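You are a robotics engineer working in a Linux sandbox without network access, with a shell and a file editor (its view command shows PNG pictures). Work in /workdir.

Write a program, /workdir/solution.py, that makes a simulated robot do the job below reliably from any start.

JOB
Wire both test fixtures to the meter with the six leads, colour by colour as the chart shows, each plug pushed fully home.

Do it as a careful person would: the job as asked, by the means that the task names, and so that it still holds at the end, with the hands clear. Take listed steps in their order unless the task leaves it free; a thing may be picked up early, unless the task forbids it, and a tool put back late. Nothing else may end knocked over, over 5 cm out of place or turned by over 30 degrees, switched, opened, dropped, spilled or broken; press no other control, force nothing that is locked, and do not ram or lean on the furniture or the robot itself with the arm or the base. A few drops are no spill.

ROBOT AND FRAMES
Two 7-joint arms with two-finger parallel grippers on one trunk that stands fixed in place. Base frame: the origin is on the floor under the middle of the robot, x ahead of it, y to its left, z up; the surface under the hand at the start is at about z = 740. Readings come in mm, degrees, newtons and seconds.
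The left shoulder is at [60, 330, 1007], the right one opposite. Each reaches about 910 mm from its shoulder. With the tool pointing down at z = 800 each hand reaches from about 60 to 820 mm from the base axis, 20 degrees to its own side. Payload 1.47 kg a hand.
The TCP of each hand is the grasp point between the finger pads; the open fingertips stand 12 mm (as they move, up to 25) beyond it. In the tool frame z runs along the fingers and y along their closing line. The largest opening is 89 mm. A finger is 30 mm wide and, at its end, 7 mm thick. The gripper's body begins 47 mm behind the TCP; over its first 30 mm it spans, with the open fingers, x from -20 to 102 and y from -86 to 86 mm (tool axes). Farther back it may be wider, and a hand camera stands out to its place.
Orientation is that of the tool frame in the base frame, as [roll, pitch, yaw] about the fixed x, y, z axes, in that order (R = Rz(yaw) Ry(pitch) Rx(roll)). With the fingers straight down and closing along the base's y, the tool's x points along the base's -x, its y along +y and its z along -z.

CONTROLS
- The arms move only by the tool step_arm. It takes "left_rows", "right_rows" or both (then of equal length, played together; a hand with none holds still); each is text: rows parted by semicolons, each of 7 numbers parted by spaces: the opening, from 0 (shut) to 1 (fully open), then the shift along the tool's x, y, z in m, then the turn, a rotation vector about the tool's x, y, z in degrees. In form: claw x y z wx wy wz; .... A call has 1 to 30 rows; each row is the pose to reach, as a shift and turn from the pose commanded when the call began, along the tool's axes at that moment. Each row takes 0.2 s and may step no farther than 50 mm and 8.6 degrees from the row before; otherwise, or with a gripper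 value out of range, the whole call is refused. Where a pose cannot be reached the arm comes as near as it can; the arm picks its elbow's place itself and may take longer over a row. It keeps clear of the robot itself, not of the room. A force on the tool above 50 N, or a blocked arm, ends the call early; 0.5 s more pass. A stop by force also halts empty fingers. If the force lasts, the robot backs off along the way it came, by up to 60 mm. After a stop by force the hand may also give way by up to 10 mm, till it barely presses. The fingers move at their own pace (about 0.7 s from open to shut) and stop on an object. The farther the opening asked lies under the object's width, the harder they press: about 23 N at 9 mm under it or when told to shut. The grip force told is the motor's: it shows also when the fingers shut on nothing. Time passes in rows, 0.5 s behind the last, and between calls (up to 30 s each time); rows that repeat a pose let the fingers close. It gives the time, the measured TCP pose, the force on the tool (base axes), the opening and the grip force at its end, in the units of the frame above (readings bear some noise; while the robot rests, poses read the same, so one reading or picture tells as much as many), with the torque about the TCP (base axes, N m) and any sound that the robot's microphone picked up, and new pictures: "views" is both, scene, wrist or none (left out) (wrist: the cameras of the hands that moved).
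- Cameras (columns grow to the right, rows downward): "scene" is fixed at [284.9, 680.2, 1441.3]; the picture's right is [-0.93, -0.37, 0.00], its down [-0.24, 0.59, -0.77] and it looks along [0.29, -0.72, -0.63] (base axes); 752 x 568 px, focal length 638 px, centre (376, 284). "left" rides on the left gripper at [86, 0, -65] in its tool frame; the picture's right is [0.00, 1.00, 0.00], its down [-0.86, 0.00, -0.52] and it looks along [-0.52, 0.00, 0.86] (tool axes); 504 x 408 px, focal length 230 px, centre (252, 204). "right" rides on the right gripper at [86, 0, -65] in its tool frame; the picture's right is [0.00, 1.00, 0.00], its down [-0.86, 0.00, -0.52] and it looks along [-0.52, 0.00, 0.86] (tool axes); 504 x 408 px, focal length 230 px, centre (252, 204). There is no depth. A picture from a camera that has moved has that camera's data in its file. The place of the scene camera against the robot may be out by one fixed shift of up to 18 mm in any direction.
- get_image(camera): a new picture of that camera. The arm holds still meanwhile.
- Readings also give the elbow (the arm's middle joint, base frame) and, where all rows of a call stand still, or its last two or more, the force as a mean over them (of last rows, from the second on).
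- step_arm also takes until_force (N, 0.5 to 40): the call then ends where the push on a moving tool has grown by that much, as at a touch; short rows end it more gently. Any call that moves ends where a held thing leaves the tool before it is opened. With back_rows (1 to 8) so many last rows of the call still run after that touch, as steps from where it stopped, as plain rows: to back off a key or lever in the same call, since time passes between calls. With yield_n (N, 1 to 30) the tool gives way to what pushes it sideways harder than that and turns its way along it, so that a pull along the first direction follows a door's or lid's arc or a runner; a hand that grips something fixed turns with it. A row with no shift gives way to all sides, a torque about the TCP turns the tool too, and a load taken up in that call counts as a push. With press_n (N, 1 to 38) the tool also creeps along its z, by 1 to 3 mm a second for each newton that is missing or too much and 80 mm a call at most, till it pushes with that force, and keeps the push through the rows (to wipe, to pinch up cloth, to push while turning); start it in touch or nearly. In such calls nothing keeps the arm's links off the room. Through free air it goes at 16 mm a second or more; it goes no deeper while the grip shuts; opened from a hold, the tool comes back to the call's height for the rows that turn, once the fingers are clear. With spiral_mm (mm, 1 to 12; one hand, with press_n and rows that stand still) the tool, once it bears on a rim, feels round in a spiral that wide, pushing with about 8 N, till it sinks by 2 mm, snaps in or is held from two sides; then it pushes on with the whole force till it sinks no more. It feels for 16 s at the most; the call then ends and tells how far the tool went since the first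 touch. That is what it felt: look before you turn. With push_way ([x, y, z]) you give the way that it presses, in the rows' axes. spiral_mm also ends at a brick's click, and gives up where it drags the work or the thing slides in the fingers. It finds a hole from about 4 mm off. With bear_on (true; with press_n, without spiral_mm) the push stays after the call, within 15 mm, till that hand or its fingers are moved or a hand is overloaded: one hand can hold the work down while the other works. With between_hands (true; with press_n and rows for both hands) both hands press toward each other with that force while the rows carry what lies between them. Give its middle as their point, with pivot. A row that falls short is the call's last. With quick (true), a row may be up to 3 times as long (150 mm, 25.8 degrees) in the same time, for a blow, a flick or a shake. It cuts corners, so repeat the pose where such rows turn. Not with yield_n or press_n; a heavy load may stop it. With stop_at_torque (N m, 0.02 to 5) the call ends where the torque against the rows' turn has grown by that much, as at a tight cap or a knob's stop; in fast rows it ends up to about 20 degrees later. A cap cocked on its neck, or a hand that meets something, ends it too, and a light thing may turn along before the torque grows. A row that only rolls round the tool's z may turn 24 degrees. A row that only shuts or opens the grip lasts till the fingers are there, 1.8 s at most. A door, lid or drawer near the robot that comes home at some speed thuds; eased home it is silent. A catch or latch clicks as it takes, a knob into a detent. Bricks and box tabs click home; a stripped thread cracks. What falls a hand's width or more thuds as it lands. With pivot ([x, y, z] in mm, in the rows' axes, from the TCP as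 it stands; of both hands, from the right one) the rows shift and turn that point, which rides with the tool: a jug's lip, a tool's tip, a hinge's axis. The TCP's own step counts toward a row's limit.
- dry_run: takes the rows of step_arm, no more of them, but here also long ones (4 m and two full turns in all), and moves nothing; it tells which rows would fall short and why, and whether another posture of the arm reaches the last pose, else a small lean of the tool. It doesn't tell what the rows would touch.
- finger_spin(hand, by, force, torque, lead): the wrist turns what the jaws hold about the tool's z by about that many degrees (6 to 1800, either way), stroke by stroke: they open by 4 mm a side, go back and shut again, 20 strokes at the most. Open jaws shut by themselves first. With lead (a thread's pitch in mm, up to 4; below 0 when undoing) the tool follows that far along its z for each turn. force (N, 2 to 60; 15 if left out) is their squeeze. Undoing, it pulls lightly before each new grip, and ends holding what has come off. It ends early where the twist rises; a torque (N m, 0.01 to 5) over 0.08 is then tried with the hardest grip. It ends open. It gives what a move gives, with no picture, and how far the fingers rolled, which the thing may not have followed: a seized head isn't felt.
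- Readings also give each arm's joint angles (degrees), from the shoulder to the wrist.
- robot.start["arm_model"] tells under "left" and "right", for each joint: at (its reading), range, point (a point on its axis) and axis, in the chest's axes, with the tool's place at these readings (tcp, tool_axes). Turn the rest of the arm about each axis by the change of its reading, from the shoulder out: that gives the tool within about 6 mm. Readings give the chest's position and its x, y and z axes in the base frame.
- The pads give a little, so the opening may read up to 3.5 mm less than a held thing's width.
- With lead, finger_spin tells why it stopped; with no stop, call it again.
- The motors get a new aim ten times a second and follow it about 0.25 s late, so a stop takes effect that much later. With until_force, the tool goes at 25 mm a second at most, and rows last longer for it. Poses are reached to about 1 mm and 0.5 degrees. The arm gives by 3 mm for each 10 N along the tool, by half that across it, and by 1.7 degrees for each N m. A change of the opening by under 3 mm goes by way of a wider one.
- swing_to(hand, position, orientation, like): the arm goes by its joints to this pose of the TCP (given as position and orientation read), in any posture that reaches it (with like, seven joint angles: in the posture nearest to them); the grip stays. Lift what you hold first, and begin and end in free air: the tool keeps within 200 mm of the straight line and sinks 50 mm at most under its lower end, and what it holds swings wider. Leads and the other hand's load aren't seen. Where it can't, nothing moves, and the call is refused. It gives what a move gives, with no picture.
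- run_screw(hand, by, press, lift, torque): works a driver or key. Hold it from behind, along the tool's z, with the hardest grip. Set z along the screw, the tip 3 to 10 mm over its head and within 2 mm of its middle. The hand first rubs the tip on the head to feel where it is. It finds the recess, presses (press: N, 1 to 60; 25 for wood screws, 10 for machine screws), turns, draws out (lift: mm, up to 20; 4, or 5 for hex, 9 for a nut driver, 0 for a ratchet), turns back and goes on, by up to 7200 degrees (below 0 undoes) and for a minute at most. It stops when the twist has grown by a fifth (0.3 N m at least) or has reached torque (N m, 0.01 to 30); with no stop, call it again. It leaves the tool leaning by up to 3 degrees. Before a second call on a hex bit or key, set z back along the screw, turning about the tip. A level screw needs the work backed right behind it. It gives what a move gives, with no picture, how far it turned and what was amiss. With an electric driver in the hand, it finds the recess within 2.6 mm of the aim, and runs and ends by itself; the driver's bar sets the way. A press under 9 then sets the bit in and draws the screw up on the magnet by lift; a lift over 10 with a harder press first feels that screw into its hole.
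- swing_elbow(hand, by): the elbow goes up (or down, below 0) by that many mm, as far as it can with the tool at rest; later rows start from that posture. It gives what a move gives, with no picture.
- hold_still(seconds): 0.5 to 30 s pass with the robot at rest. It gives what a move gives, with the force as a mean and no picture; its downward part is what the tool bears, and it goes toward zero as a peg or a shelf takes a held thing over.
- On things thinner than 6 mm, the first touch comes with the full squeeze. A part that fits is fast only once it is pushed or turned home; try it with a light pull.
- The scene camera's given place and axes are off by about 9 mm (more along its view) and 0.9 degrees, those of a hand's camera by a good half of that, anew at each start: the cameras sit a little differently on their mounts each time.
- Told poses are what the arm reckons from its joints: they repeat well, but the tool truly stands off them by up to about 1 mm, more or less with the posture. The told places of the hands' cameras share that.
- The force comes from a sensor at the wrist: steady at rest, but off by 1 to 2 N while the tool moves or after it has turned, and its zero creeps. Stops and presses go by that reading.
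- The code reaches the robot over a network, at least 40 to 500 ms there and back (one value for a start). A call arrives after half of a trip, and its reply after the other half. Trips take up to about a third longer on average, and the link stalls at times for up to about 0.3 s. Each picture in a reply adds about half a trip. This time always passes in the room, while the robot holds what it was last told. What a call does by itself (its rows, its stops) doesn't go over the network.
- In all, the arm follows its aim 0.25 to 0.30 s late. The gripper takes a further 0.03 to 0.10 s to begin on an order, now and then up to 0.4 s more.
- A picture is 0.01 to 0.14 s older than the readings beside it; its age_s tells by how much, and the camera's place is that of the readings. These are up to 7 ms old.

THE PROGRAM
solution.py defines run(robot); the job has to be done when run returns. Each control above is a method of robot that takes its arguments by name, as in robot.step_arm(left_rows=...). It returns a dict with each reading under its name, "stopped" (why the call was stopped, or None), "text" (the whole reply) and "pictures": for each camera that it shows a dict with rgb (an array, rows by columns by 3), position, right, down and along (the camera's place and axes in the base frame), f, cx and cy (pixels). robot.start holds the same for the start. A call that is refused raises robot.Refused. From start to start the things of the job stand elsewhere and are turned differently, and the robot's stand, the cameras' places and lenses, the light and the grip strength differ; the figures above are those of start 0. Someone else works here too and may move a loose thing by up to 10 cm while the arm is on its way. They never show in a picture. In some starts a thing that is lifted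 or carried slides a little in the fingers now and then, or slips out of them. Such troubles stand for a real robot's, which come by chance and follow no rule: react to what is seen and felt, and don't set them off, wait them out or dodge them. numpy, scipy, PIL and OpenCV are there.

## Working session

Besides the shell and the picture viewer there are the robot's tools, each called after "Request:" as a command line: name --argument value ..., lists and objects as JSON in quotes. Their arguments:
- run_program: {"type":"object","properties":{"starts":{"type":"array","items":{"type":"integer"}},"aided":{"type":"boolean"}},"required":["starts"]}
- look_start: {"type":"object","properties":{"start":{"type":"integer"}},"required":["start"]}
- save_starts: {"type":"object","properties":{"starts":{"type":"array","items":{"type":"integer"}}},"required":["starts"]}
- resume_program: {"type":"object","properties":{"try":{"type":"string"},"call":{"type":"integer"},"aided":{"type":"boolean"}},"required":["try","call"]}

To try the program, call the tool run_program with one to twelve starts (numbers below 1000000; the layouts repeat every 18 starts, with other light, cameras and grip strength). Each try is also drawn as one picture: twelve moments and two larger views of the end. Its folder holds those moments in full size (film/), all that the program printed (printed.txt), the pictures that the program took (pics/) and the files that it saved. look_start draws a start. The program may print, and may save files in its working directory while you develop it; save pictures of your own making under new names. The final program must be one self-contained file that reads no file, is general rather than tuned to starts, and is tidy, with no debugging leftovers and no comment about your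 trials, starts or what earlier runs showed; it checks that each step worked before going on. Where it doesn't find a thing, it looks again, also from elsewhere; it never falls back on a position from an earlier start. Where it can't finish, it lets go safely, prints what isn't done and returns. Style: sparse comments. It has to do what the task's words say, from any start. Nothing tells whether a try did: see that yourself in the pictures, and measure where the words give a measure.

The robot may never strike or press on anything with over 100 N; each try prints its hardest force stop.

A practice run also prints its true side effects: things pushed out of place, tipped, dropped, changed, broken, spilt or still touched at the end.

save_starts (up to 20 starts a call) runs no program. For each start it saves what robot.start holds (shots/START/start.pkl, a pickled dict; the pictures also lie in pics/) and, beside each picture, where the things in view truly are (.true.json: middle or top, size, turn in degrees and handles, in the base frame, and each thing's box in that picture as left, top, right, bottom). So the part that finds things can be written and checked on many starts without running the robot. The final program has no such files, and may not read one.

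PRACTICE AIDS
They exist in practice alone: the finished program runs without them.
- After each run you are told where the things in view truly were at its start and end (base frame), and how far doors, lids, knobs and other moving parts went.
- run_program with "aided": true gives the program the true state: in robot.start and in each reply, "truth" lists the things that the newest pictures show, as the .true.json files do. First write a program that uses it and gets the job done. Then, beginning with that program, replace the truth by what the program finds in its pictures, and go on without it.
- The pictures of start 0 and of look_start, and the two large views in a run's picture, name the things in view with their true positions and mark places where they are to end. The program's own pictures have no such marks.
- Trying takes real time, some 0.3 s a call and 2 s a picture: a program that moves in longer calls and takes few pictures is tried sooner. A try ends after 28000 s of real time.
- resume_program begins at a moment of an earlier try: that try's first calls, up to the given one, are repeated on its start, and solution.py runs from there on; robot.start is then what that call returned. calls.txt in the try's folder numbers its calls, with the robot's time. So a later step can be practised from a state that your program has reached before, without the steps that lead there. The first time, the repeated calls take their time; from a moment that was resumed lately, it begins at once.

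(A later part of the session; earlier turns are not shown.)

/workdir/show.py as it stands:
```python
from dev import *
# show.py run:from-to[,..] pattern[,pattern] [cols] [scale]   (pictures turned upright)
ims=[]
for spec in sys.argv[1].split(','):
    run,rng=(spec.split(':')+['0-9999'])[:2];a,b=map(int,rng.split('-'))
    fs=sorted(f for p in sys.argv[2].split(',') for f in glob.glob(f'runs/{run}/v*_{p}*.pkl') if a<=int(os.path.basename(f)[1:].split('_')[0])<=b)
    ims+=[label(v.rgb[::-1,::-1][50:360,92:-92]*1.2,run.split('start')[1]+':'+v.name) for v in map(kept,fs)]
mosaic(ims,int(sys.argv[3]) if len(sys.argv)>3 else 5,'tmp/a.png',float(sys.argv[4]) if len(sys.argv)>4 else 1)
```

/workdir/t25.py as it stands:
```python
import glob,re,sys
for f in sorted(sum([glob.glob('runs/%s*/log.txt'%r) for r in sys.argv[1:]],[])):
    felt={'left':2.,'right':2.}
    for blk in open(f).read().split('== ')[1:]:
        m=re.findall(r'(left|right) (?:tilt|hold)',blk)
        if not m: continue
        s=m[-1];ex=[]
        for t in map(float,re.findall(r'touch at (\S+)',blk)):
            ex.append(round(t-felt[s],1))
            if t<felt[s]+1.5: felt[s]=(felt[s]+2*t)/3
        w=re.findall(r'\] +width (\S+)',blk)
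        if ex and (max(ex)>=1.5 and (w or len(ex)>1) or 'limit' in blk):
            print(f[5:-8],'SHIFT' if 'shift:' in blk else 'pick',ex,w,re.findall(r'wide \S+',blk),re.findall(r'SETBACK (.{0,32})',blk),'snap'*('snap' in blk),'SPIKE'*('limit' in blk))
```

```bash
cd /workdir && cat src/g_job.py
```

```text
# ---------------------------------------------------------------- the job

HOVER_HEIGHT, CARRY_HEIGHT, OVER_CASES = 55.0, 60.0, 150.0
STANDOFF, HOME_WITHIN = 14.0, 0.75
# The middle of the space that is searched for the meter.
ROUGH_METER = np.array([650.0, -60.0, ROUGH_TABLE_Z + SOCKET_HEIGHT])
SURVEY_OFFSETS = ((0, 0, 0), (0, 120, 0), (0, -120, 0), (90, 0, 0), (-70, 0, 0))
# Camera places for finding the leads: before the meter, toward the side in work, over the table.
VIEWPOINTS = ((245, 185, 320), (230, 60, 290), (230, 310, 290), (300, 150, 340), (150, 330, 320), (245, -90, 320))


@dataclass
class Held:
    """A plug in the fingers: its shoulder in the tool frame, and the tool's tilt at which it lies level."""
    colour: str
    shoulder: np.ndarray
    tilt: float

    @staticmethod
    def of(plug, hand):
        return Held(plug.colour, (plug.shoulder - hand.tcp) @ hand.axes, hand.pose.tilt - plug.pitch)

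    def plug(self, hand):
        return Plug(self.colour, hand.tcp + hand.axes @ self.shoulder, hand.pose.yaw, hand.pose.tilt - self.tilt)

    def pose(self, tip, yaw, lean):
        axes = tool_axes(yaw, self.tilt, lean)
        return Pose(tip - PIN * heading(yaw) + axes @ (FINGER_REACH * UP - self.shoulder), yaw, self.tilt, lean)


def own_axes(plug):
    """Forward and sideways, as fit_outline takes them."""
    return np.array([[*heading(plug.yaw), 0, 0], [*heading(plug.yaw + 90), 0, 0]])


class Job:
    def __init__(self, robot):
        self.failures = (Setback, robot.Refused)
        self.hands = {"A": Hand(robot, "left"), "B": Hand(robot, "right")}
        self.bench = Bench(self.hands)
        self.active = None
        self.taken_from = None
        self.mates = {}
        self.missed = []
        DBG['job'] = self  # DEBUG

    def travel(self, hand, goal, opening=None):
        start = hand.pose
        near = self.bench.clearance(np.linspace(start.nip, goal.nip, 20))
        z = hand.table + (OVER_CASES if near < 100 else CARRY_HEIGHT + 10)
        if start.nip[2] < hand.table + HOVER_HEIGHT - 10:
            hand.move(start.at_height(hand.table + CARRY_HEIGHT), step=20)
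        via = [pose.at_height(z) for pose in (hand.pose, goal) if pose.nip[2] < z - 2]
        hand.move(*via, goal, opening=opening, step=45, settle=1)

    def go_aloft(self, hand, pose):
        """Goes to a pose high over the table and takes up a free posture there."""
        with contextlib.suppress(Setback):
            self.travel(hand, pose, FULL_OPEN)
        if hand.pose.nip[2] < hand.table + OVER_CASES:
            raise Setback("the hand did not come clear")
        if not (hand.is_at(pose) and hand.elbow_is_out):
            hand.swing(pose)

    def park(self, hand):
        self.go_aloft(hand, Pose(np.array([380.0, hand.sign * 400.0, hand.table + 290]), hand.sign * 30.0, 0.0))

    def stand_ready(self, hand):
        meter = self.bench.boxes["meter"].centre if self.bench.boxes else ROUGH_METER
        nip = at_height(meter + [-170, hand.sign * 120, 0], hand.table + 220)
        self.go_aloft(hand, hand.within_reach(Pose(nip, 0.0, 0.0)))

    def use(self, hand):
        if self.active is not hand:
            for other in self.hands.values():
                if other is not hand:
                    self.park(other)
            self.active = hand
            self.stand_ready(hand)

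    def measure(self, name, offset):
        """Finds the meter and one fixture, and measures them together with that side's camera mount."""
        hand, known = self.hands[name], self.bench.boxes
        self.use(hand)
        middle = ROUGH_METER + offset
        if known:
            middle[1] += known["meter"].centre[1] - ROUGH_METER[1]
        self.travel(hand, camera_pose(middle + [-370, hand.sign * 130, 180], 0.0, 30.0), FULL_OPEN)
        views = [hand.look()]
        meter = find_panel(views[0], "meter", middle, 150, 220, np.arange(-12, 13, 4))
        known.setdefault("meter", meter)
        ahead, aside = heading(meter.yaw), hand.sign * heading(meter.yaw + 90)
        viewpoint = meter.centre + 190 * aside - 250 * ahead + 120 * UP + offset / 3
        self.travel(hand, camera_pose(viewpoint, meter.yaw, 32.0))
        views.append(hand.look())
        span, yaws = 70 + np.linalg.norm(offset) / 2, meter.yaw + np.arange(-36, 37, 6)
        fixture = find_panel(views[1], name, meter.centre + (200 + span) * aside, span, span, yaws)
        boxes = {"meter": meter, name: fixture}

        def fit(search, share):
            sightings = [(v, n, find_rings(v.remount(hand.mount), b, search)) for v in views for n, b in boxes.items()]
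            seen = {box: {index for _, n, rings in sightings if n == box for index in rings} for box in boxes}
            if any(len(seen[n]) < share * len(b.offsets) for n, b in boxes.items()):
                raise Setback("too few sockets were seen")
            mount, fitted, miss = adjust([s for s in sightings if s[2]], boxes, hand.mount)
            LOG("  fit", [len(s[2]) for s in sightings], mount, [np.r_[b.centre, b.yaw] for b in fitted.values()], "%.2f" % miss)  # DEBUG
            if miss > 0.8:
                raise Setback("the views of the sockets disagree")
            hand.mount = mount
            boxes.update(fitted)

        fit(search=12, share=0.5)
        half = boxes["meter"].centre + 2 * PITCH * aside
        for target, yaw, tilt in ((half, meter.yaw - hand.sign * 25, 25), (half, meter.yaw + hand.sign * 10, 6),
                                  (boxes[name].centre, boxes[name].yaw + hand.sign * 30, 25),
                                  (boxes[name].centre, boxes[name].yaw, 6)):
            back, high = (190, 110) if tilt > 10 else (150, 145)
            hand.move(hand.within_reach(camera_pose(target - back * heading(yaw) + high * UP, yaw, tilt)), settle=1)
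            views.append(hand.look())
        fit(search=7, share=1.0)
        hand.boxes = boxes
        hand.table = boxes["meter"].centre[2] - SOCKET_HEIGHT
        known.update(boxes)
        for k, v in enumerate(views): KEEP("survey%d" % k, v, hand)  # DEBUG

    def survey(self, name):
        for offset in SURVEY_OFFSETS:
            try:
                return self.measure(name, np.array(offset))
            except self.failures as failure:
                print(f"Looking for the meter and fixture {name} again: {failure}")
                self.recover()
        raise Setback(f"the meter or fixture {name} was not found")

    def overview(self, side, before, aside, height):
        own, meter = self.hands[side], self.bench.boxes["meter"]
        hand = min(self.hands.values(), key=lambda hand: (hand.jammed, hand is not own))
        self.use(hand)
        position = at_height(meter.centre - before * heading(meter.yaw) + own.sign * aside * heading(meter.yaw + 90),
                             hand.table + height)
        yaw = hand.sign * max(0.0, hand.sign * yaw_of(position + [86, 0, 0] - hand.shoulder) - 15)
        self.go_aloft(hand, hand.within_reach(camera_pose(position, yaw, -8.0)))
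        plan = self.bench.plan(hand, 380)
        KEEP("over", plan.view, hand, extra=[(p.colour, p.shoulder, p.yaw) for p in self.bench.seated()])  # DEBUG
        return plan

    def loose_ends(self, side, colour, plan, seen):
        """The loose plugs of the lead that belongs to this side, as far as the plan shows them."""
        plugs = [p for p in seen if p.colour == colour and p.score + trace(plan, p, 100)[1] > 1.35]
        LOG("  seen", " ".join("%s(%.0f,%.0f,%.0f|%.2f)" % (p.colour[0], *p.middle[:2], p.yaw, p.score) for p in plugs))  # DEBUG
        filled = [s for s in self.bench.pair(side, colour) if s.filled]
        if not filled or not plugs:
            count = sum(not s.filled for s in self.bench.sockets if s.colour == colour)
            return sorted(plugs[:count], key=lambda p: -self.hands[side].sign * p.middle[1])[:2]
        support = links(plan, self.bench.seat(filled[0]), plugs)
        LOG("  links", np.round(support * 100))  # DEBUG
        if (side, colour) in self.mates:
            support += [0.15 * ramp(flat_distance(p.middle, self.mates[side, colour].middle), 60, 20) for p in plugs]
        if sum(not s.filled for s in self.bench.sockets if s.colour == colour) == 1:
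            support += [p.score for p in plugs]
        return [plugs[support.argmax()]] if support.max() > 0.68 else []

    def find_leads(self, side):
        """For each colour still to be wired here, the plan that shows its lead best and the loose plugs."""
        wanted = {c: sum(not s.filled for s in self.bench.pair(side, c)) for c in self.bench.open_colours(side)}
        found, best = {}, dict.fromkeys(wanted, 0.0)
        for looks, viewpoint in enumerate(VIEWPOINTS):
            plan = self.overview(side, *viewpoint)
            seen = plan.plugs()
            for colour in list(wanted):
                plugs = self.loose_ends(side, colour, plan, seen)
                worth = sum(1 + plug.score for plug in plugs)
                if worth > best[colour]:
                    found[colour], best[colour] = (plan, plugs), worth
                if len(plugs) == wanted[colour] and (looks or all(plug.score > 0.7 for plug in plugs)):
                    del wanted[colour]
            if not wanted:
                return found
        plan = self.overview(side, *VIEWPOINTS[0])
        seated = [self.bench.seat(s) for colour in wanted for s in self.bench.pair(side, colour) if s.filled]
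        return found or {plug.colour: (plan, [far_end(plan, plug)]) for plug in seated}

    def locate(self, hand, plug):
        """Finds the plug anew from close by; gives it and the room around it."""
        plan = self.bench.plan(hand, 190)
        near = [p for p in plan.plugs(plug.middle) if p.colour == plug.colour and p.score > 0.5]
        KEEP("hover", plan.view, hand, near[0] if near else plug, [(p.colour, p.shoulder, p.yaw) for p in self.bench.seated()])  # DEBUG
        if not near:
            raise Setback("the plug is no longer there")
        plug = min(near, key=lambda p: flat_distance(p.middle, plug.middle) - 40 * p.score)
        plug = fit_outline(plan.view, plug, np.eye(5)[[0, 1, 3]], [3, 3, 8], 2.0)
        CHECK("hover", plug)  # DEBUG
        return plug, Room(plan, plug, self.bench.seated(), 120)

    def touch_down(self, hold, pose):
        """Lowers the fingers onto the table; beside a plug they may also stand on a cable."""
        hand = hold.hand
        if not hand.feel(pose.shifted(-5 * UP), force=4):
            raise Setback("the table was not felt")
        height = hand.pose.nip[2] - pose.nip[2]
        LOG("    touch at %.1f" % height)  # DEBUG
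        if height > hand.felt_table + (2.2 if hold.on_cable else 5):
            raise Setback("the fingers came down on something")
        if height < hand.felt_table + 1.5:
            hand.felt_table = (hand.felt_table + 2 * height) / 3
            hand.move(pose.shifted((height + 0.8) * UP))

    def sweep_in(self, hold, entry):
        """Comes down at the entry, goes over to the lead's line and along it, pushing other cables aside."""
        hand, pose, ahead = hold.hand, hold.pose, heading(hold.along)
        along = (entry.nip - pose.nip) @ ahead
        in_line, over = pose.shifted(along * ahead), (hand.felt_table + 2 * BARREL_R + 2) * UP
        hand.move(entry.shifted(52 * UP), opening=hold.opening, step=17, settle=2)
        if hand.feel(entry.shifted(over), force=5, step=10):
            raise Setback("the fingers came down on something")
        if flat_distance(entry.nip, in_line.nip) > 1 and hand.feel(in_line.shifted(over), force=5):
            raise Setback("a cable does not give way")
        self.touch_down(hold, in_line)
        if abs(along) > 1:
            if hand.feel(pose.at_height(hand.pose.nip[2] + 0.5), force=5):
                raise Setback("a cable does not give way")
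            self.touch_down(hold, pose)

    def shut(self, hold):
        """Shuts the fingers. A plug is first held lightly and eased off the table, lest it wedge under them."""
        hand = hold.hand
        self.taken_from = hand.pose
        if not hold.on_cable:
            hand.set_opening(2 * BARREL_R - 2.5)
            LOG("    light %.1f" % hand.width, hand.force, hand.pose.nip - self.taken_from.nip)  # DEBUG
            if hand.width < 2 * BARREL_R - 1:
                raise Setback("the fingers did not close on the plug")
            hand.move(hand.pose.shifted(3 * UP))
        hand.set_opening(0)
        LOG("    width %.1f" % hand.width)  # DEBUG
        if not (hand.width > 1 if hold.on_cable else hand.holds_plug):
            raise Setback("the fingers got no hold")

    def pick(self, hold, entry, room):
        """Takes hold of a plug, draws it out from under other cables and lifts it a little."""
        hand, pose = hold.hand, hold.pose
        self.sweep_in(hold, entry)
        self.shut(hold)
        covered = room.around(entry.nip, entry.yaw, NIP_BEHIND_SHOULDER + PIN) < 0
        clear = entry.shifted(-22 * covered * heading(pose.yaw))
        if flat_distance(clear.nip, pose.nip) > 5 and self.bench.admits(hand, clear):
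            hand.feel(clear.at_height(hand.pose.nip[2]), force=5, step=5)
            self.taken_from = hand.pose.at_height(self.taken_from.nip[2])
        hand.move(self.taken_from.shifted(22 * UP), step=11, settle=1)
        if not hand.holds_plug:
            raise Setback("the plug slipped out")

    def gauge(self, hand, colour):
        """Measures how the plug just lifted sits in the fingers."""
        view, pose = hand.look(), hand.pose
        ahead = heading(pose.yaw)
        z = hand.table + BARREL_R + pose.nip[2] - self.taken_from.nip[2]
        plug = Plug(colour, at_height(pose.nip + NIP_BEHIND_SHOULDER * ahead, z), pose.yaw)
        KEEP("grip", view, hand, plug)  # DEBUG
        plug = seek_outline(view, plug, lattice((ahead, -10, 14, 1), (heading(pose.yaw + 90), -1.5, 1.5, 0.5)))
        plug = fit_outline(view, plug, own_axes(plug), [2, 2], 2.0)
        CHECK("grip", plug)  # DEBUG
        if colour_of(view, plug) != colour or not 12 < (plug.shoulder - pose.nip) @ ahead < 29:
            raise Setback("the plug sits badly in the fingers")
        return Held.of(plug, hand)

    def carry(self, hand, goal):
        """Takes the held plug to the goal, low over the table and along the front of the cases."""
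        z = hand.table + CARRY_HEIGHT
        back = -heading(self.bench.boxes["meter"].yaw)

        def in_front(pose):
            while self.bench.clearance(pose.nip) < 75:
                pose = pose.shifted(5 * back)
            return pose

        start, end = hand.pose.at_height(z), goal.at_height(z)
        lane = [start, *(in_front(start.toward(end, share)) for share in (0.0, 0.25, 0.5, 0.75, 1.0)), end]
        if not hand.draw(*lane, goal, force=8, step=22):
            LOG("    !caught", hand.pose.nip, hand.force)  # DEBUG
            raise Setback("the lead is caught")
        hand.move(goal, settle=1)

    def set_down(self, hand):
        hand.feel(hand.pose.at_height(self.taken_from.nip[2] + 0.5), force=4, step=5)
        hand.set_opening(hand.width + 8)
        self.taken_from = None

    def come_clear(self, hand):
        """Lifts the hand; if a cable hangs on the fingers, gives way toward its pull till it drops off."""
        z = hand.table + 200
        for _ in range(4):
            if hand.pose.nip[2] > z - 5 or not hand.feel(hand.pose.at_height(z), force=5, step=20):
                return
            LOG("    !snagged", hand.pose.nip, hand.force)  # DEBUG
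            hand.feel(hand.pose.shifted(30 * heading(yaw_of(hand.force))), force=8, step=10)
        raise Setback("a cable hangs on the fingers")

    def choose_hold(self, room, plug, socket):
        """The freest hold near the plug from which it can be drawn to a better place, and that hold's goal."""
        def cost(hold):
            pose = hold.pose
            return (hold.length / 50 + abs(pose.yaw) / 120 + pose.tilt / 6 + abs(hold.skew) / 20
                    + (hold.hand is not self.active) + 5 * self.misses_at(pose.nip, 28)
                    + np.interp(room.around(pose.nip, pose.yaw, opening=hold.opening), [-1, 2, 7], [13, 2, 0]))

        least, best = np.inf, None
        for hold in sorted(self.bench.holds(plug, room.cable), key=cost)[:30:3]:
            effort, goal = self.bench.best_pull(room, plug, socket, hold, least - cost(hold))
            if goal:
                least, best = cost(hold) + effort, (hold, goal)
        if not best:
            raise Setback("the lead can't be drawn anywhere")
        return best

    def shift(self, plan, plug, socket):
        """Draws a plug that can't be taken as it lies to a better place."""
        room = Room(plan, plug, self.bench.seated(), 230)
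        hold, goal = self.choose_hold(room, plug, socket)
        hand, pose = hold.hand, hold.pose
        LOG("    shift: %s hold %.0f behind, skew %d tilt %d room %.1f, by" % (hand.side, hold.length, hold.skew, pose.tilt, room.around(pose.nip, pose.yaw)), goal.nip - pose.nip, "yaw %.0f turn %.0f" % (pose.yaw, goal.yaw - pose.yaw))  # DEBUG
        self.missed.append(pose.nip)
        self.use(hand)
        self.travel(hand, pose.at_height(hand.table + HOVER_HEIGHT))
        self.sweep_in(hold, pose)
        self.shut(hold)
        KEEP("hold", hand.look(), hand)  # DEBUG
        lift = (20 if hold.stiff and room_for(room, plug) > 0 else 8) * UP
        hand.move(pose.shifted(lift))
        if not hand.draw(goal.shifted(lift), force=5, step=8):
            hand.feel(hand.pose.shifted(-20 * heading(yaw_of(goal.nip - pose.nip))), force=8, step=8)
        KEEP("drawn", hand.look(), hand)  # DEBUG
        self.set_down(hand)
        self.come_clear(hand)

    def sight(self, hand, held, socket, hole):
        """One look along the plug: where it now sits in the fingers, and where the hole is."""
        if not hand.holds_plug:
            raise Setback("the plug slipped out")
        view, plug = hand.look(), held.plug(hand)
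        KEEP("near", view, hand, plug, (hole, socket.box, socket.index))  # DEBUG
        CHECK("carried", plug)  # DEBUG
        axes = own_axes(plug)
        forward, sideways = axes[:, :3] @ (fit_outline(view, plug, axes, [3, 1], 2.5).shoulder - plug.shoulder)
        LOG("    %sslide %.1f %.1f width %.1f" % ("!" * int(abs(forward) > 2), forward, sideways, hand.width))  # DEBUG
        plug.shoulder = plug.shoulder + np.array([forward * (abs(forward) > 2), sideways]) @ axes[:, :3]
        ring_is_black = socket.box == "meter" and socket.colour == "black"
        found = find_hole(view, hole, self.bench.seat(socket, hand).yaw, ring_is_black)
        if found is None and not self.misses_at(hole):
            self.missed.append(hole)
            raise Setback("the hole was not seen")
        return Held.of(plug, hand), hole if found is None else found

    def insert(self, hand, held, socket):
        seat = self.bench.seat(socket, hand)
        hole, ahead, lean = seat.shoulder, heading(seat.yaw), self.bench.lean(socket)
        self.carry(hand, held.pose(hole - STANDOFF * ahead, seat.yaw, lean))
        for rise in (0.4, 2.0, -1.4):
            held, hole = self.sight(hand, held, socket, hole)
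            aim = held.pose(hole + rise * UP, seat.yaw, lean)
            hand.sounds = ""
            hand.move(aim.shifted(-7 * ahead), step=4)
            hand.feel(aim.shifted(-6 * ahead), aim.shifted(12 * ahead), force=8, step=2)
            depth = (held.plug(hand).at(PIN) - hole) @ ahead
            LOG("    %sprobe" % ("!" * int(depth < 10)), held.plug(hand).at(PIN) - hole, hand.force, "tilt %.0f" % held.tilt, hole - seat.shoulder, "lean %.0f" % lean)  # DEBUG
            if depth > 9.3 and hand.holds_plug:
                return self.push_home(hand, socket)
            hand.move(hand.pose.shifted(-(STANDOFF + depth) * ahead), step=6, settle=1)
        raise Setback("the pin did not find the hole")

    def push_home(self, hand, socket):
        """Pushes the held plug in till it snaps; if it doesn't, once more with a grip farther back."""
        seat = self.bench.seat(socket, hand)
        ahead = heading(seat.yaw)
        hand.feel(hand.pose.shifted(22 * ahead), force=16)
        LOG("    push", hand.pose.nip - self.bench.seat(socket, hand).shoulder, hand.force, hand.sounds)  # DEBUG
        v = hand.look(); KEEP("pushed", v, hand, seat); LOG("    pushed out", stands_out(v, seat))  # DEBUG
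        if "snap" not in hand.sounds and stands_out(hand.look(), seat, most=5) is None:
            raise Setback("the pin is not in the hole")
        socket.filled, self.taken_from = True, None
        hand.set_opening(OPENING)
        if "snap" not in hand.sounds:
            hand.move(hand.pose.shifted(-6 * ahead))
            hand.set_opening(0)
            hand.feel(hand.pose.shifted(15 * ahead), force=18)
            LOG("    !push again", hand.pose.nip - self.bench.seat(socket, hand).shoulder, hand.force, hand.sounds)  # DEBUG
            hand.set_opening(OPENING)
        clear = hand.pose.shifted(-24 * hand.axes[:, 2])
        hand.move(clear, clear.shifted(36 * UP - 22 * ahead), step=22)
        socket.home = "snap" in hand.sounds

    def misses_at(self, point, radius=18):
        return sum(flat_distance(point, other) < radius for other in self.missed)

    def connect(self, plan, plug, socket):
        """Takes a loose plug to its socket, or first to where it can be taken."""
        LOG("==", socket, plug.middle, plug.yaw)  # DEBUG
        hold = self.bench.way(plug, socket)
        # After a miss, drawing the lead elsewhere takes turns with sweeping in from other directions.
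        side_cost = (2.5, None, 10.0, None, 0.5, None)[self.misses_at(plug.middle) % 6]
        if hold and side_cost and plug.score:
            hand = hold.hand
            self.use(hand)
            self.travel(hand, hold.pose.at_height(hand.table + HOVER_HEIGHT), 0.9 * FULL_OPEN)
            plug, room = self.locate(hand, plug)
            hold = self.bench.way(plug, socket, [hand])
            entry = hold and self.bench.entry(hold, room, side_cost)
            LOG("    %s tilt %s skew %s room %.1f" % (hand.side, hold and hold.pose.tilt, hold and hold.skew, room_for(room, plug)), "entry", entry and (entry.nip - hold.pose.nip) @ own_axes(plug)[:, :3].T)  # DEBUG
            if entry:
                self.pick(hold, entry, room)
                return self.insert(hand, self.gauge(hand, plug.colour), socket)
        self.shift(plan, plug, socket)

    def let_go(self):
        """Lays what the hand still holds back where it was taken from, or else right below."""
        hand = self.active
        if self.taken_from and hand.width > 1 and hand.pose.nip[2] > hand.table + 12:
            if flat_distance(hand.pose.nip, self.taken_from.nip) > 5:
                hand.feel(hand.pose.shifted(-20 * heading(hand.pose.yaw)), force=6, step=8)
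                with contextlib.suppress(Setback):
                    self.carry(hand, self.taken_from.shifted(15 * UP))
            self.set_down(hand)
        if hand.opening < 2 * BARREL_R:
            hand.set_opening(max(hand.width + 6, OPENING))
        self.taken_from = None

    def recover(self):
        if self.active:
            with contextlib.suppress(*self.failures):
                self.let_go()
                self.come_clear(self.active)
                self.stand_ready(self.active)

    def wire(self, side):
        for _ in range(14):
            if not self.bench.open_colours(side):
                return
            plug = None
            try:
                leads = self.find_leads(side)
                if not leads:
                    return
                plug, socket = best_move([first_stage(self.bench, side, *lead) for lead in leads.values()],
                                         lambda p: 0.45 * self.misses_at(p.middle))
                plan, plugs = leads[plug.colour]
                self.mates.update({(side, p.colour): p for p in plugs if p is not plug})
                self.connect(plan, plug, socket)
                if socket.home:
                    continue
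            except self.failures as failure:
                LOG("    !SETBACK", failure)  # DEBUG
                KEEP("fail", self.active.look(), self.active)  # DEBUG
                self.missed += [plug.middle] if plug else []
                self.recover()
            self.check(side)

    def check(self, side):
        for box in (side, "meter"):
            try:
                self.inspect(side, box)
            except self.failures as failure:
                print(f"Checking side {side}: {failure}")
                self.recover()

    def look_over(self, sockets, aside):
        """Looks down on a group of sockets; gives the hand and how far each plug stands out, or None."""
        own = self.hands[sockets[0].side]
        seat = self.bench.seat(sockets[1])
        position = seat.shoulder + aside * heading(seat.yaw + 90) + 150 * UP
        options = [(hand, camera_pose(position - (125 + 2 * tilt) * heading(seat.yaw), seat.yaw, tilt))
                   for hand in (own, *self.hands.values()) for tilt in (0, 8, 16)]
        feasible = ((hand, pose) for hand, pose in options if hand.can_take(pose) and not hand.jammed)
        hand, pose = next(feasible, options[2])
        self.use(hand)
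        self.travel(hand, hand.within_reach(pose), FULL_OPEN)
        view = hand.look()
        KEEP("check", view, hand, extra=[(p.colour, p.shoulder, p.yaw) for p in (self.bench.seat(s, hand) for s in sockets)])  # DEBUG
        box = self.bench.follow_box(sockets[0].box, hand, view)
        return hand, [stands_out(view, socket.seat(box)) for socket in sockets]

    def inspect(self, side, box):
        """Notes which plugs of a group are home, and pushes in those that stand out."""
        sockets = [s for s in self.bench.sockets if (s.side, s.box) == (side, box)]
        hand, gaps = self.look_over(sockets, 0)
        if any(socket.filled != (out is not None) for socket, out in zip(sockets, gaps)):
            hand, gaps = self.look_over(sockets, 25 * hand.sign)
        for socket, out in zip(sockets, gaps):
            if socket.filled != (out is not None) or (out or 0) > 0.7: LOG("    !check", socket, out)  # DEBUG
            socket.filled = out is not None
            socket.home = socket.filled and out < HOME_WITHIN
        for socket, out in zip(sockets, gaps):
            if socket.filled and not socket.home and not hand.jammed:
                self.press(hand, socket, out)

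    def press(self, hand, socket, out):
        ahead = heading(self.bench.seat(socket, hand).yaw)
        poses = [self.bench.seat_pose(hand, socket, tilt).shifted(1.5 * UP - (out + 3) * ahead) for tilt in GRIP_TILTS]
        pose = next(filter(hand.can_take, poses), poses[-1])
        self.travel(hand, pose.shifted(45 * UP - 20 * ahead), OPENING)
        hand.move(pose.shifted(-22 * pose.axes[:, 2]), step=12)
        if hand.feel(pose, force=4):
            raise Setback("the fingers came down on something")
        hand.sounds = ""
        hand.set_opening(0)
        self.push_home(hand, socket)

    def work(self):
        for side in "AB":
            self.survey(side)
        for _ in range(4):
            for side in "BA":
                self.wire(side)
            for side in "AB":
                self.check(side)
            if all(socket.home for socket in self.bench.sockets):
                return

    def run(self):
        try:
            self.work()
            for side in "BA": self.overview(side, *VIEWPOINTS[0])  # DEBUG
        except self.failures as failure:
            print(f"Stopped: {failure}")
        self.recover()
        with contextlib.suppress(*self.failures):
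            self.park(self.active or self.hands["A"])
        left = [str(socket) for socket in self.bench.sockets if not socket.home]
        print("Not done: " + ", ".join(left) if left else "All twelve plugs are home.")


def run(robot):
    robot = Spy(robot)  # DEBUG
    Job(robot).run()
```

```bash
cd /workdir && cat src/e_hand.py src/f_bench.py
```

```text
# ---------------------------------------------------------------- arms

WRIST_TO_TCP = 247.0
FINGERS_DOWN = np.diag([-1.0, 1.0, -1.0])


def tool_axes(yaw, tilt, lean=0.0):
    """Fingers down and the camera looking along yaw; tilt swings the fingertips forward, lean to the left."""
    return Rotation.from_euler("ZXY", [yaw, lean, -tilt], degrees=True).as_matrix() @ FINGERS_DOWN


@dataclass
class Pose:
    """nip is the point between the ends of the fingers."""
    nip: np.ndarray
    yaw: float
    tilt: float
    lean: float = 0.0

    @property
    def angles(self):
        return np.array([self.yaw, self.tilt, self.lean])

    def axes(self):
        return tool_axes(*self.angles)

    @property
    def tcp(self):
        return self.nip - FINGER_REACH * self.axes[:, 2]

    def shifted(self, shift):
        return Pose(self.nip + shift, *self.angles)

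    def at_height(self, z):
        return Pose(at_height(self.nip, z), *self.angles)

    def toward(self, other, share):
        return Pose(self.nip + share * (other.nip - self.nip), *(self.angles + share * (other.angles - self.angles)))


def camera_pose(position, yaw, tilt):
    return Pose(position + tool_axes(yaw, tilt) @ [-86.0, 0.0, 65.0 + FINGER_REACH], yaw, tilt)


class Hand:
    """One arm, with its own camera's measure of the cases and the table."""

    def __init__(self, robot, side):
        self.robot, self.side = robot, side
        self.sign = 1 if side == "left" else -1
        self.shoulder = np.add(robot.start["chest position"], robot.start["arm_model"][side]["point"][0])
        self.mount = np.zeros(6)
        self.boxes = {}
        self.table = ROUGH_TABLE_Z
        self.felt_table = 2.0
        self.sounds = ""
        self.unreached = []
        self.read(robot.start)
        self.opening = self.width

    def read(self, reply):
        self.tcp = np.array(reply[self.side + "_position"], float)
        self.axes = Rotation.from_euler("xyz", reply[self.side + "_orientation"], degrees=True).as_matrix()
        self.force = np.array(reply.get(self.side + "_mean force", reply[self.side + "_ft_force"]), float)
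        self.width = reply[self.side + "_width"]
        self.joints = reply[self.side + "_joint angles"]
        self.stopped = reply["stopped"]
        self.sounds += " ".join(re.findall(r"heard: (.*)", reply["text"]))

    def own_yaw(self, yaw):
        """The same direction, reached by turning the way that this wrist has room."""
        return wrap(yaw - 60 * self.sign) + 60 * self.sign

    @property
    def pose(self):
        yaw, lean, pitch = Rotation.from_matrix(self.axes @ FINGERS_DOWN).as_euler("ZXY", degrees=True)
        return Pose(self.tcp + FINGER_REACH * self.axes[:, 2], self.own_yaw(yaw), -pitch, lean)

    def rows(self, poses):
        rows = []
        for pose in poses:
            shift = (pose.tcp - self.tcp) @ self.axes / 1000
            turn = Rotation.from_matrix(self.axes.T @ pose.axes).as_rotvec(degrees=True)
            rows.append(" ".join(f"{v:.5f}" for v in (min(self.opening / FULL_OPEN, 1.0), *shift, *turn)))
        return {self.side + "_rows": ";".join(rows)}

    def can_take(self, pose):
        """Whether the pose lies within the arm's stretch and the wrist's twist."""
        wrist = pose.tcp - WRIST_TO_TCP * pose.axes[:, 2] - self.shoulder
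        return 200 < np.linalg.norm(wrist) < 700 and -33 < self.sign * (pose.yaw - yaw_of(wrist)) < 220

    def fell_short_near(self, pose):
        return any(np.linalg.norm((pose.nip - other.nip) / [30, 30, 120]) < 1 and abs(pose.yaw - other.yaw) < 10
                   for other in self.unreached)

    def within_reach(self, pose):
        for _ in range(30):
            if not self.can_take(pose):
                pose = pose.toward(Pose(at_height(self.shoulder + [400, 0, 0], pose.nip[2]), 0.0, pose.tilt), 0.04)
        return pose

    def route(self, goals, step):
        poses, last = [], self.pose
        for goal in goals:
            turn = np.linalg.norm(goal.angles - last.angles)
            count = int(max(np.linalg.norm(goal.nip - last.nip) / step, turn / 7.5)) + 1
            poses += [last.toward(goal, (k + 1) / count) for k in range(count)]
            last = goal
        return poses

    def send(self, goals, step, settle, **options):
        poses = self.route(goals, step) + [goals[-1]] * settle
        for first in range(0, len(poses), 30):
            self.read(self.robot.step_arm(**self.rows(poses[first:first + 30]), **options))
            MOVED(self, poses[first:first + 30][-1], options)  # DEBUG
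            if self.stopped:
                break

    def move(self, *goals, opening=None, step=40.0, settle=0):
        """Goes through the goals on straight lines."""
        if opening is not None:
            self.opening = opening
        for remaining in (goals, goals[-1:]):
            self.send(remaining, step, settle)
            if self.stopped:
                raise Setback(self.stopped)
            if self.is_at(goals[-1]):
                return
            if np.linalg.norm(self.force) > 10:
                break
        self.unreached.append(goals[-1])
        raise Setback("the arm fell short")

    def is_at(self, pose):
        return np.linalg.norm(self.pose.nip - pose.nip) < 6 and abs(wrap(self.pose.yaw - pose.yaw)) < 4

    @property
    def elbow_is_out(self):
        return 28 < self.joints[1] < 85 and 30 < self.joints[2] < 135 and self.joints[6] < 0

    def swing(self, pose):
        """Goes to a pose in free air with the elbow outward, so that no joint is near its stop."""
        like = [-65 - self.sign * yaw_of(pose.nip - self.shoulder), 55, 95, 110, -45, 95, -130]
        angles = Rotation.from_matrix(pose.axes).as_euler("xyz", degrees=True)
        LOG("    swing", self.side, self.joints)  # DEBUG
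        for _ in range(3):
            with contextlib.suppress(self.robot.Refused):
                return self.read(self.robot.swing_to(hand=self.side, position=pose.tcp.tolist(),
                                                     orientation=angles.tolist(), like=like))
            LOG("    !swing refused")  # DEBUG
            self.move(self.pose.shifted(15 * UP))
        raise Setback("the arm found no way to a free posture")

    def feel(self, *goals, force, step=3.0):
        """Goes slowly till it meets that force; tells whether it did."""
        self.send(goals, step, 0, until_force=force)
        return bool(self.stopped)

    def draw(self, *goals, force, step):
        """Like feel, but goes on after a passing jerk; tells whether it got to the end."""
        poses = self.route(goals, step)
        for attempt in range(6):
            before = self.pose.nip
            if not self.feel(*poses, force=force, step=step):
                return True
            LOG("    !jerk after %.0f" % np.linalg.norm(self.pose.nip - before), self.force)  # DEBUG
            if attempt and np.linalg.norm(self.pose.nip - before) < 12:
                break
            poses = poses[np.argmin([np.linalg.norm(pose.nip - self.pose.nip) for pose in poses]):]
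        return False

    def set_opening(self, opening):
        self.opening = opening
        row = f"{min(opening / FULL_OPEN, 1.0):.4f} 0 0 0 0 0 0"
        self.read(self.robot.step_arm(**{self.side + "_rows": row}))
        if self.stopped: LOG("    !grip stop", self.stopped)  # DEBUG

    @property
    def jammed(self):
        return self.opening - self.width > 0.8 * FULL_OPEN

    @property
    def holds_plug(self):
        return self.opening == 0 and 11.0 < self.width < 14.4

    def look(self):
        picture = self.robot.get_image(camera=self.side)["pictures"][self.side]
        return View(picture, self.mount, self.tcp, self.axes, self.width)


# ---------------------------------------------------------------- the bench and the order of work

NIP_BEHIND_SHOULDER = 18.5
GRIP_TILTS = (6, 10, 14, 18)
# The hand's bulk in the tool frame: all of it when open, and the fingers when about to grip.
OPEN_HAND, FINGERS = (np.array([(x, y, z) for z, half, back in levels for x in np.linspace(-18, back, 4)
                                for y in np.linspace(-half, half, 7)])
                      for levels in (((24, 50, 15), (-10, 60, 15), (-47, 78, 102)), ((24, 18, 15), (-10, 30, 15))))


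@dataclass(eq=False)
class Socket:
    side: str
    box: str
    index: int
    colour: str
    filled: bool = False
    home: bool = False

    def seat(self, box):
        """A plug that is home in this socket."""
        return Plug(self.colour, box.sockets()[self.index], box.yaw)

    def __str__(self):
        place = f"meter {self.side}" if self.box == "meter" else f"fixture {self.side}{self.index + 1}"
        return f"{self.colour} plug at {place}"


@dataclass
class Hold:
    """A grip on a lead, turned by skew against it; stretch is the lead's line from there to the plug."""
    hand: Hand
    pose: Pose
    skew: float
    stretch: np.ndarray = None

    @property
    def on_cable(self):
        return self.stretch is not None and self.length > BARREL

    @property
    def opening(self):
        return OPENING - 6 * self.on_cable + abs(self.skew) / 2

    @property
    def along(self):
        return self.pose.yaw - self.skew

    @property
    def length(self):
        return (len(self.stretch) - 1) * TRACE_STEP

    @property
    def stiff(self):
        return self.length < 80


def grip_pose(hand, plug, tilt, skew=0.0, lean=0.0):
    below = (BARREL_R - FINGER_HALF * np.sin(np.radians(tilt))) * heading(plug.yaw + 90, lean - 90)
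    return Pose(plug.at(-NIP_BEHIND_SHOULDER) + below, hand.own_yaw(plug.yaw + skew), tilt, lean)


def room_for(room, plug):
    return room.around(plug.at(-NIP_BEHIND_SHOULDER), plug.yaw, NIP_BEHIND_SHOULDER + PIN)


class Bench:
    """The cases, their sockets, and what the hands can do among them."""

    def __init__(self, hands):
        self.hands = hands
        self.boxes = {}
        self.sockets = []
        for first, side in ((0, "A"), (3, "B")):
            self.sockets += [Socket(side, side, k, colour) for k, colour in enumerate(FIXTURE_COLOURS[side])]
            self.sockets += [Socket(side, "meter", first + k, colour) for k, colour in enumerate(METER_COLOURS)]

    def pair(self, side, colour):
        return [s for s in self.sockets if (s.side, s.colour) == (side, colour)]

    def open_colours(self, side):
        """The colours that remain to be wired on this side, and can be."""
        empty = {colour: [s for s in self.pair(side, colour) if not s.filled] for colour in COLOURS}
        return [colour for colour, sockets in empty.items() if sockets and all(map(self.within_reach, sockets))]

    def box(self, name, hand):
        """A case as the given hand measures it."""
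        box = hand.boxes.get(name, self.boxes[name])
        return Box(name, at_height(box.centre, hand.table + SOCKET_HEIGHT), box.yaw)

    def follow_box(self, name, hand, view):
        """A case as this view shows it; takes note if it has slid."""
        new = old = self.box(name, hand)
        with contextlib.suppress(Setback):
            new = find_again(view, old)
        LOG("    %sbox" % ("!" * int(flat_distance(new.centre, old.centre) > 1)), name, new.centre - old.centre, "%.1f" % (new.yaw - old.yaw))  # DEBUG
        change = np.abs(new.sockets() - old.sockets()).max()
        if change > 4:
            self.boxes[name] = new
            for other in self.hands.values():
                other.boxes.pop(name, None)
        elif change > 1.2:
            hand.boxes[name] = new
        return new

    def seat(self, socket, hand=None):
        return socket.seat(self.box(socket.box, hand or self.hands[socket.side]))

    def lean(self, socket):
        """The lean that keeps the hand off the meter at a fixture's socket close beside it."""
        if socket.box == "meter":
            return 0.0
        near = self.boxes["meter"].distance(self.seat(socket).at(-np.arange(10, 90, 5))).min()
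        return -self.hands[socket.side].sign * np.interp(near, [55, 85], [18, 0])

    def seat_pose(self, hand, socket, tilt):
        return grip_pose(hand, self.seat(socket, hand), tilt, lean=self.lean(socket))

    def within_reach(self, socket):
        return any(hand.can_take(self.seat_pose(hand, socket, tilt))
                   for hand in self.hands.values() if not hand.jammed for tilt in GRIP_TILTS)

    def seated(self):
        return [self.seat(socket) for socket in self.sockets if socket.filled]

    def plan(self, hand, reach):
        solids = [box.corners(4) for box in self.boxes.values()]
        solids += [solid for plug in self.seated() for solid in plug.solids(2.5)[1:3]]
        return Plan(hand.look(), hand.table + BARREL_R, solids, reach)

    def clearance(self, points):
        return min([float(np.min(box.distance(points))) for box in self.boxes.values()], default=0.0)

    def before_cases(self, point):
        meter = self.boxes["meter"]
        offset = meter.centre - point
        return 0 < offset @ heading(meter.yaw) < 300 and abs(offset @ heading(meter.yaw + 90)) < 450

    def admits(self, hand, pose):
        """Whether the hand can stand on the table in this pose, clear of the cases and of plugs that are home."""
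        if hand.jammed or not hand.can_take(pose) or hand.fell_short_near(pose):
            return False
        whole, fingers = (pose.tcp + hull @ pose.axes.T for hull in (OPEN_HAND, FINGERS))
        return self.clearance(whole) > 3 and all(
            gap(fingers, plug.at(np.linspace(0, -BARREL - TAIL, 6))) > BARREL_R + 2 for plug in self.seated())

    def way(self, plug, socket, hands=None):
        """The hold for taking the plug straight to the socket, or None."""
        options = [(hand, tilt, skew) for hand in hands or self.hands.values() for tilt in GRIP_TILTS
                   if hand.can_take(self.seat_pose(hand, socket, tilt)) for skew in (0, -12, 12, -24, 24, -36, 36)]
        own = self.hands[socket.side]
        for hand, tilt, skew in sorted(options, key=lambda o: 9 * (o[0] is not own) + o[1] + abs(o[2])):
            pose = grip_pose(hand, plug, tilt, skew)
            if self.admits(hand, pose):
                return Hold(hand, pose, skew)
        return None

    def entry(self, hold, room, side_cost):
        """The nearest place where the fingers can come down freely, to sweep from there to the hold; or None."""
        pose, steps = hold.pose, lattice((heading(0), -66, 54, 3), (heading(90), -36, 36, 3))
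        steps = steps[np.argsort(np.abs(steps) @ [1, side_cost, 0])]
        shifts = Rotation.from_euler("z", hold.along, degrees=True).apply(steps)
        gaps = room.around(pose.nip + shifts, pose.yaw, opening=hold.opening)
        free = shifts[gaps > np.minimum(np.linalg.norm(shifts, axis=1) / 6, 2)]
        return next((entry for entry in map(pose.shifted, free) if self.admits(hold.hand, entry)), None)

    def holds(self, plug, cable):
        """The ways to take hold of a lead, from its plug backward."""
        line = spaced([plug.at(-NIP_BEHIND_SHOULDER + 2 * TRACE_STEP), *cable])
        for hand, k in itertools.product(self.hands.values(), (2, 3, *range(11, len(line) - 2))):
            middle, along = line[k - 2:k + 3].mean(axis=0), yaw_of(line[k - 2] - line[k + 2])
            for skew, turn, tilt in itertools.product((0, -24, 24, -48, 48), (0, 180), (1, 6, 14)):
                pose = Pose(at_height(middle, hand.table + FINGER_HALF * np.sin(np.radians(tilt))),
                            hand.own_yaw(along + turn + skew), tilt)
                if self.admits(hand, pose):
                    yield Hold(hand, pose, skew, line[k:1:-1])
                    break

    def pulls(self, plug, hold):
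        """Where a hold can be taken, the nearest first, and how the plug should lie then."""
        shifts = np.array([length * heading(yaw) for length in range(50, 240, 15) for yaw in range(0, 360, 10)])
        if hold.stiff:
            for spot in plug.middle + shifts:
                turn = np.clip(wrap(yaw_of(spot - plug.at(-CABLE / 2)) - plug.yaw), -60, 60)
                nip = spot + Rotation.from_euler("z", turn, degrees=True).apply(hold.pose.nip - plug.middle)
                yield Pose(nip, hold.pose.yaw + turn, hold.pose.tilt), Plug.around(plug.colour, spot, plug.yaw + turn)
        else:
            joints = np.linspace(0, len(hold.stretch) - 1, round(hold.length / 50) + 1).astype(int)
            *_, leaders, ends = trail(hold.stretch[joints], shifts[:, :2])
            for shift, leader, end in zip(shifts, leaders, ends):
                spot = at_height(end, plug.middle[2])
                yield hold.pose.shifted(shift), Plug.around(plug.colour, spot, yaw_of(end - leader))

    def best_pull(self, room, plug, socket, hold, bound):
        """The cost, if below the bound, and the goal of the pull that leaves the plug freest and easiest to take."""
        anchors = [self.seat(s).at(-BARREL) for s in self.pair(socket.side, socket.colour) if s.filled]
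        best = None
        for goal, moved in self.pulls(plug, hold):
            pull = flat_distance(goal.nip, hold.pose.nip)
            cost = (pull + 2 * max((moved.middle - plug.middle) @ heading(plug.yaw), 0)) / 60
            if (cost > bound or flat_distance(moved.middle, plug.middle) < 45 or self.clearance(moved.middle) < 50
                    or any(flat_distance(goal.nip, anchor) > CABLE - 20 - hold.length for anchor in anchors)):
                continue
            crossings = room.around(np.linspace(hold.pose.nip, goal.nip, 12)[3:], goal.yaw, opening=0) < 0
            cost += (np.interp(room_for(room, moved), [-1, 3, 14], [6, 2, 0]) + (moved.yaw / 45) ** 2
                     + np.maximum.accumulate(crossings).mean() * pull / 20)
            if cost < bound and self.before_cases(goal.nip) and self.admits(hold.hand, goal):
                ways = [self.way(Plug.around(plug.colour, moved.middle, moved.yaw + spring), socket)
                        for spring in (-10, 10)]
                cost += sum(abs(way.skew) / 24 if way else 3 for way in ways)
                if cost < bound:
                    bound, best = cost, goal
        return bound, best


@dataclass(eq=False)
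class Stage:
    """How a lead lies, and the moves open to it: (plug, socket, next stage, cost)."""
    line: np.ndarray
    moves: list


def crowding(plug, line):
    near = gap(plug.spine[:5:2], line)
    return 0.7 * ramp(near, 26, 17) + 0.3 * ramp(near, 50, 20)


def first_stage(bench, side, plan, plugs):
    """The ways to finish one lead, from its loose plugs."""
    sockets = bench.pair(side, plugs[0].colour)
    empty = [s for s in sockets if not s.filled]
    ends = plugs + [bench.seat(s) for s in sockets if s.filled]
    halves = [course(plan, end) for end in ends]

    def effort(plug, socket):
        way = bench.way(plug, socket)
        return abs(plug.yaw) / 300 + (0.15 * (way.hand is not bench.hands[side]) + abs(way.skew) / 50 if way else 1.3)

    done = Stage(lie(*map(bench.seat, sockets), False)[0], [])
    moves = []
    for (k, plug), socket in itertools.product(enumerate(plugs), empty):
        cost, after = effort(plug, socket) + sum(crowding(plug, h) for h in halves if h is not halves[k]), done
        if len(plugs) == 2:
            mate, last = plugs[1 - k], empty[1 - empty.index(socket)]
            seat = bench.seat(socket)
            line, turned_mate = lie(seat, mate, True)
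            crossed = (plug.middle - mate.middle) @ (seat.shoulder - bench.seat(last).shoulder) < 0
            cost += 1.3 * crossed + ramp(flat_distance(seat.middle, mate.middle), 260, 380)
            later = (effort(turned_mate, last) + 2 * (not bench.way(mate, last))
                     + crowding(turned_mate, line[:len(line) // 2]))
            after = Stage(line, [(turned_mate, last, done, later)])
        moves.append((plug, socket, after, cost))
    return Stage(np.concatenate(halves), moves)


def best_move(stages, penalty):
    """The first move of the order in which the fewest plugs get covered by leads before their turn."""
    def options(state):
        for k, stage in enumerate(state):
            others = state[:k] + state[k + 1:]
            for plug, socket, after, cost in stage.moves:
                cost += sum(crowding(plug, other.line) + 0.04 * (len(other.moves) == 1) for other in others)
                yield cost + rest(state[:k] + (after,) + state[k + 1:]), plug, socket

    @functools.lru_cache(maxsize=None)
    def rest(state):
        return min((option[0] for option in options(state)), default=0.0)

    LOG("  plan", " ".join("%s%.0f>%s%d:%.2f" % (p.colour[0], p.middle[1], s.box[0], s.index, c) for c, p, s in sorted(options(tuple(stages)), key=lambda o: o[0])[:4]))  # DEBUG
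    return min(options(tuple(stages)), key=lambda option: option[0] + penalty(option[1]))[1:]
```

```bash
cd /workdir && ls runs/032_start113 | head -30; python3 show.py 032_start113:140-151 over,hover 2 1.6; python3 t25.py 032 | cut -c1-220
```

```text
calls.txt
film
film.png
joints.txt
log.txt
pics
printed.txt
solution.py
v016_survey0.pkl
v016_survey1.pkl
v016_survey2.pkl
v016_survey3.pkl
v016_survey4.pkl
v016_survey5.pkl
v030_survey0.pkl
v030_survey1.pkl
v030_survey2.pkl
v030_survey3.pkl
v030_survey4.pkl
v030_survey5.pkl
v032_over.pkl
v034_hover.pkl
v043_grip.pkl
v046_near.pkl
v050_pushed.pkl
v054_over.pkl
v056_hover.pkl
v065_grip.pkl
v068_near.pkl
v072_pushed.pkl
032_start113 pick [3.2] ['59.5'] [] ['the fingers got no hold']  
032_start130 pick [0.0, 2.7] ['12.7'] [] [] snap 
032_start81 pick [1.8, 1.7] ['12.7'] [] [] snap 
032_start95 pick [4.0] ['2.4'] [] ['the fingers got no hold']  
032_start95 pick [2.5, 2.7] ['12.8'] [] [] snap 
```

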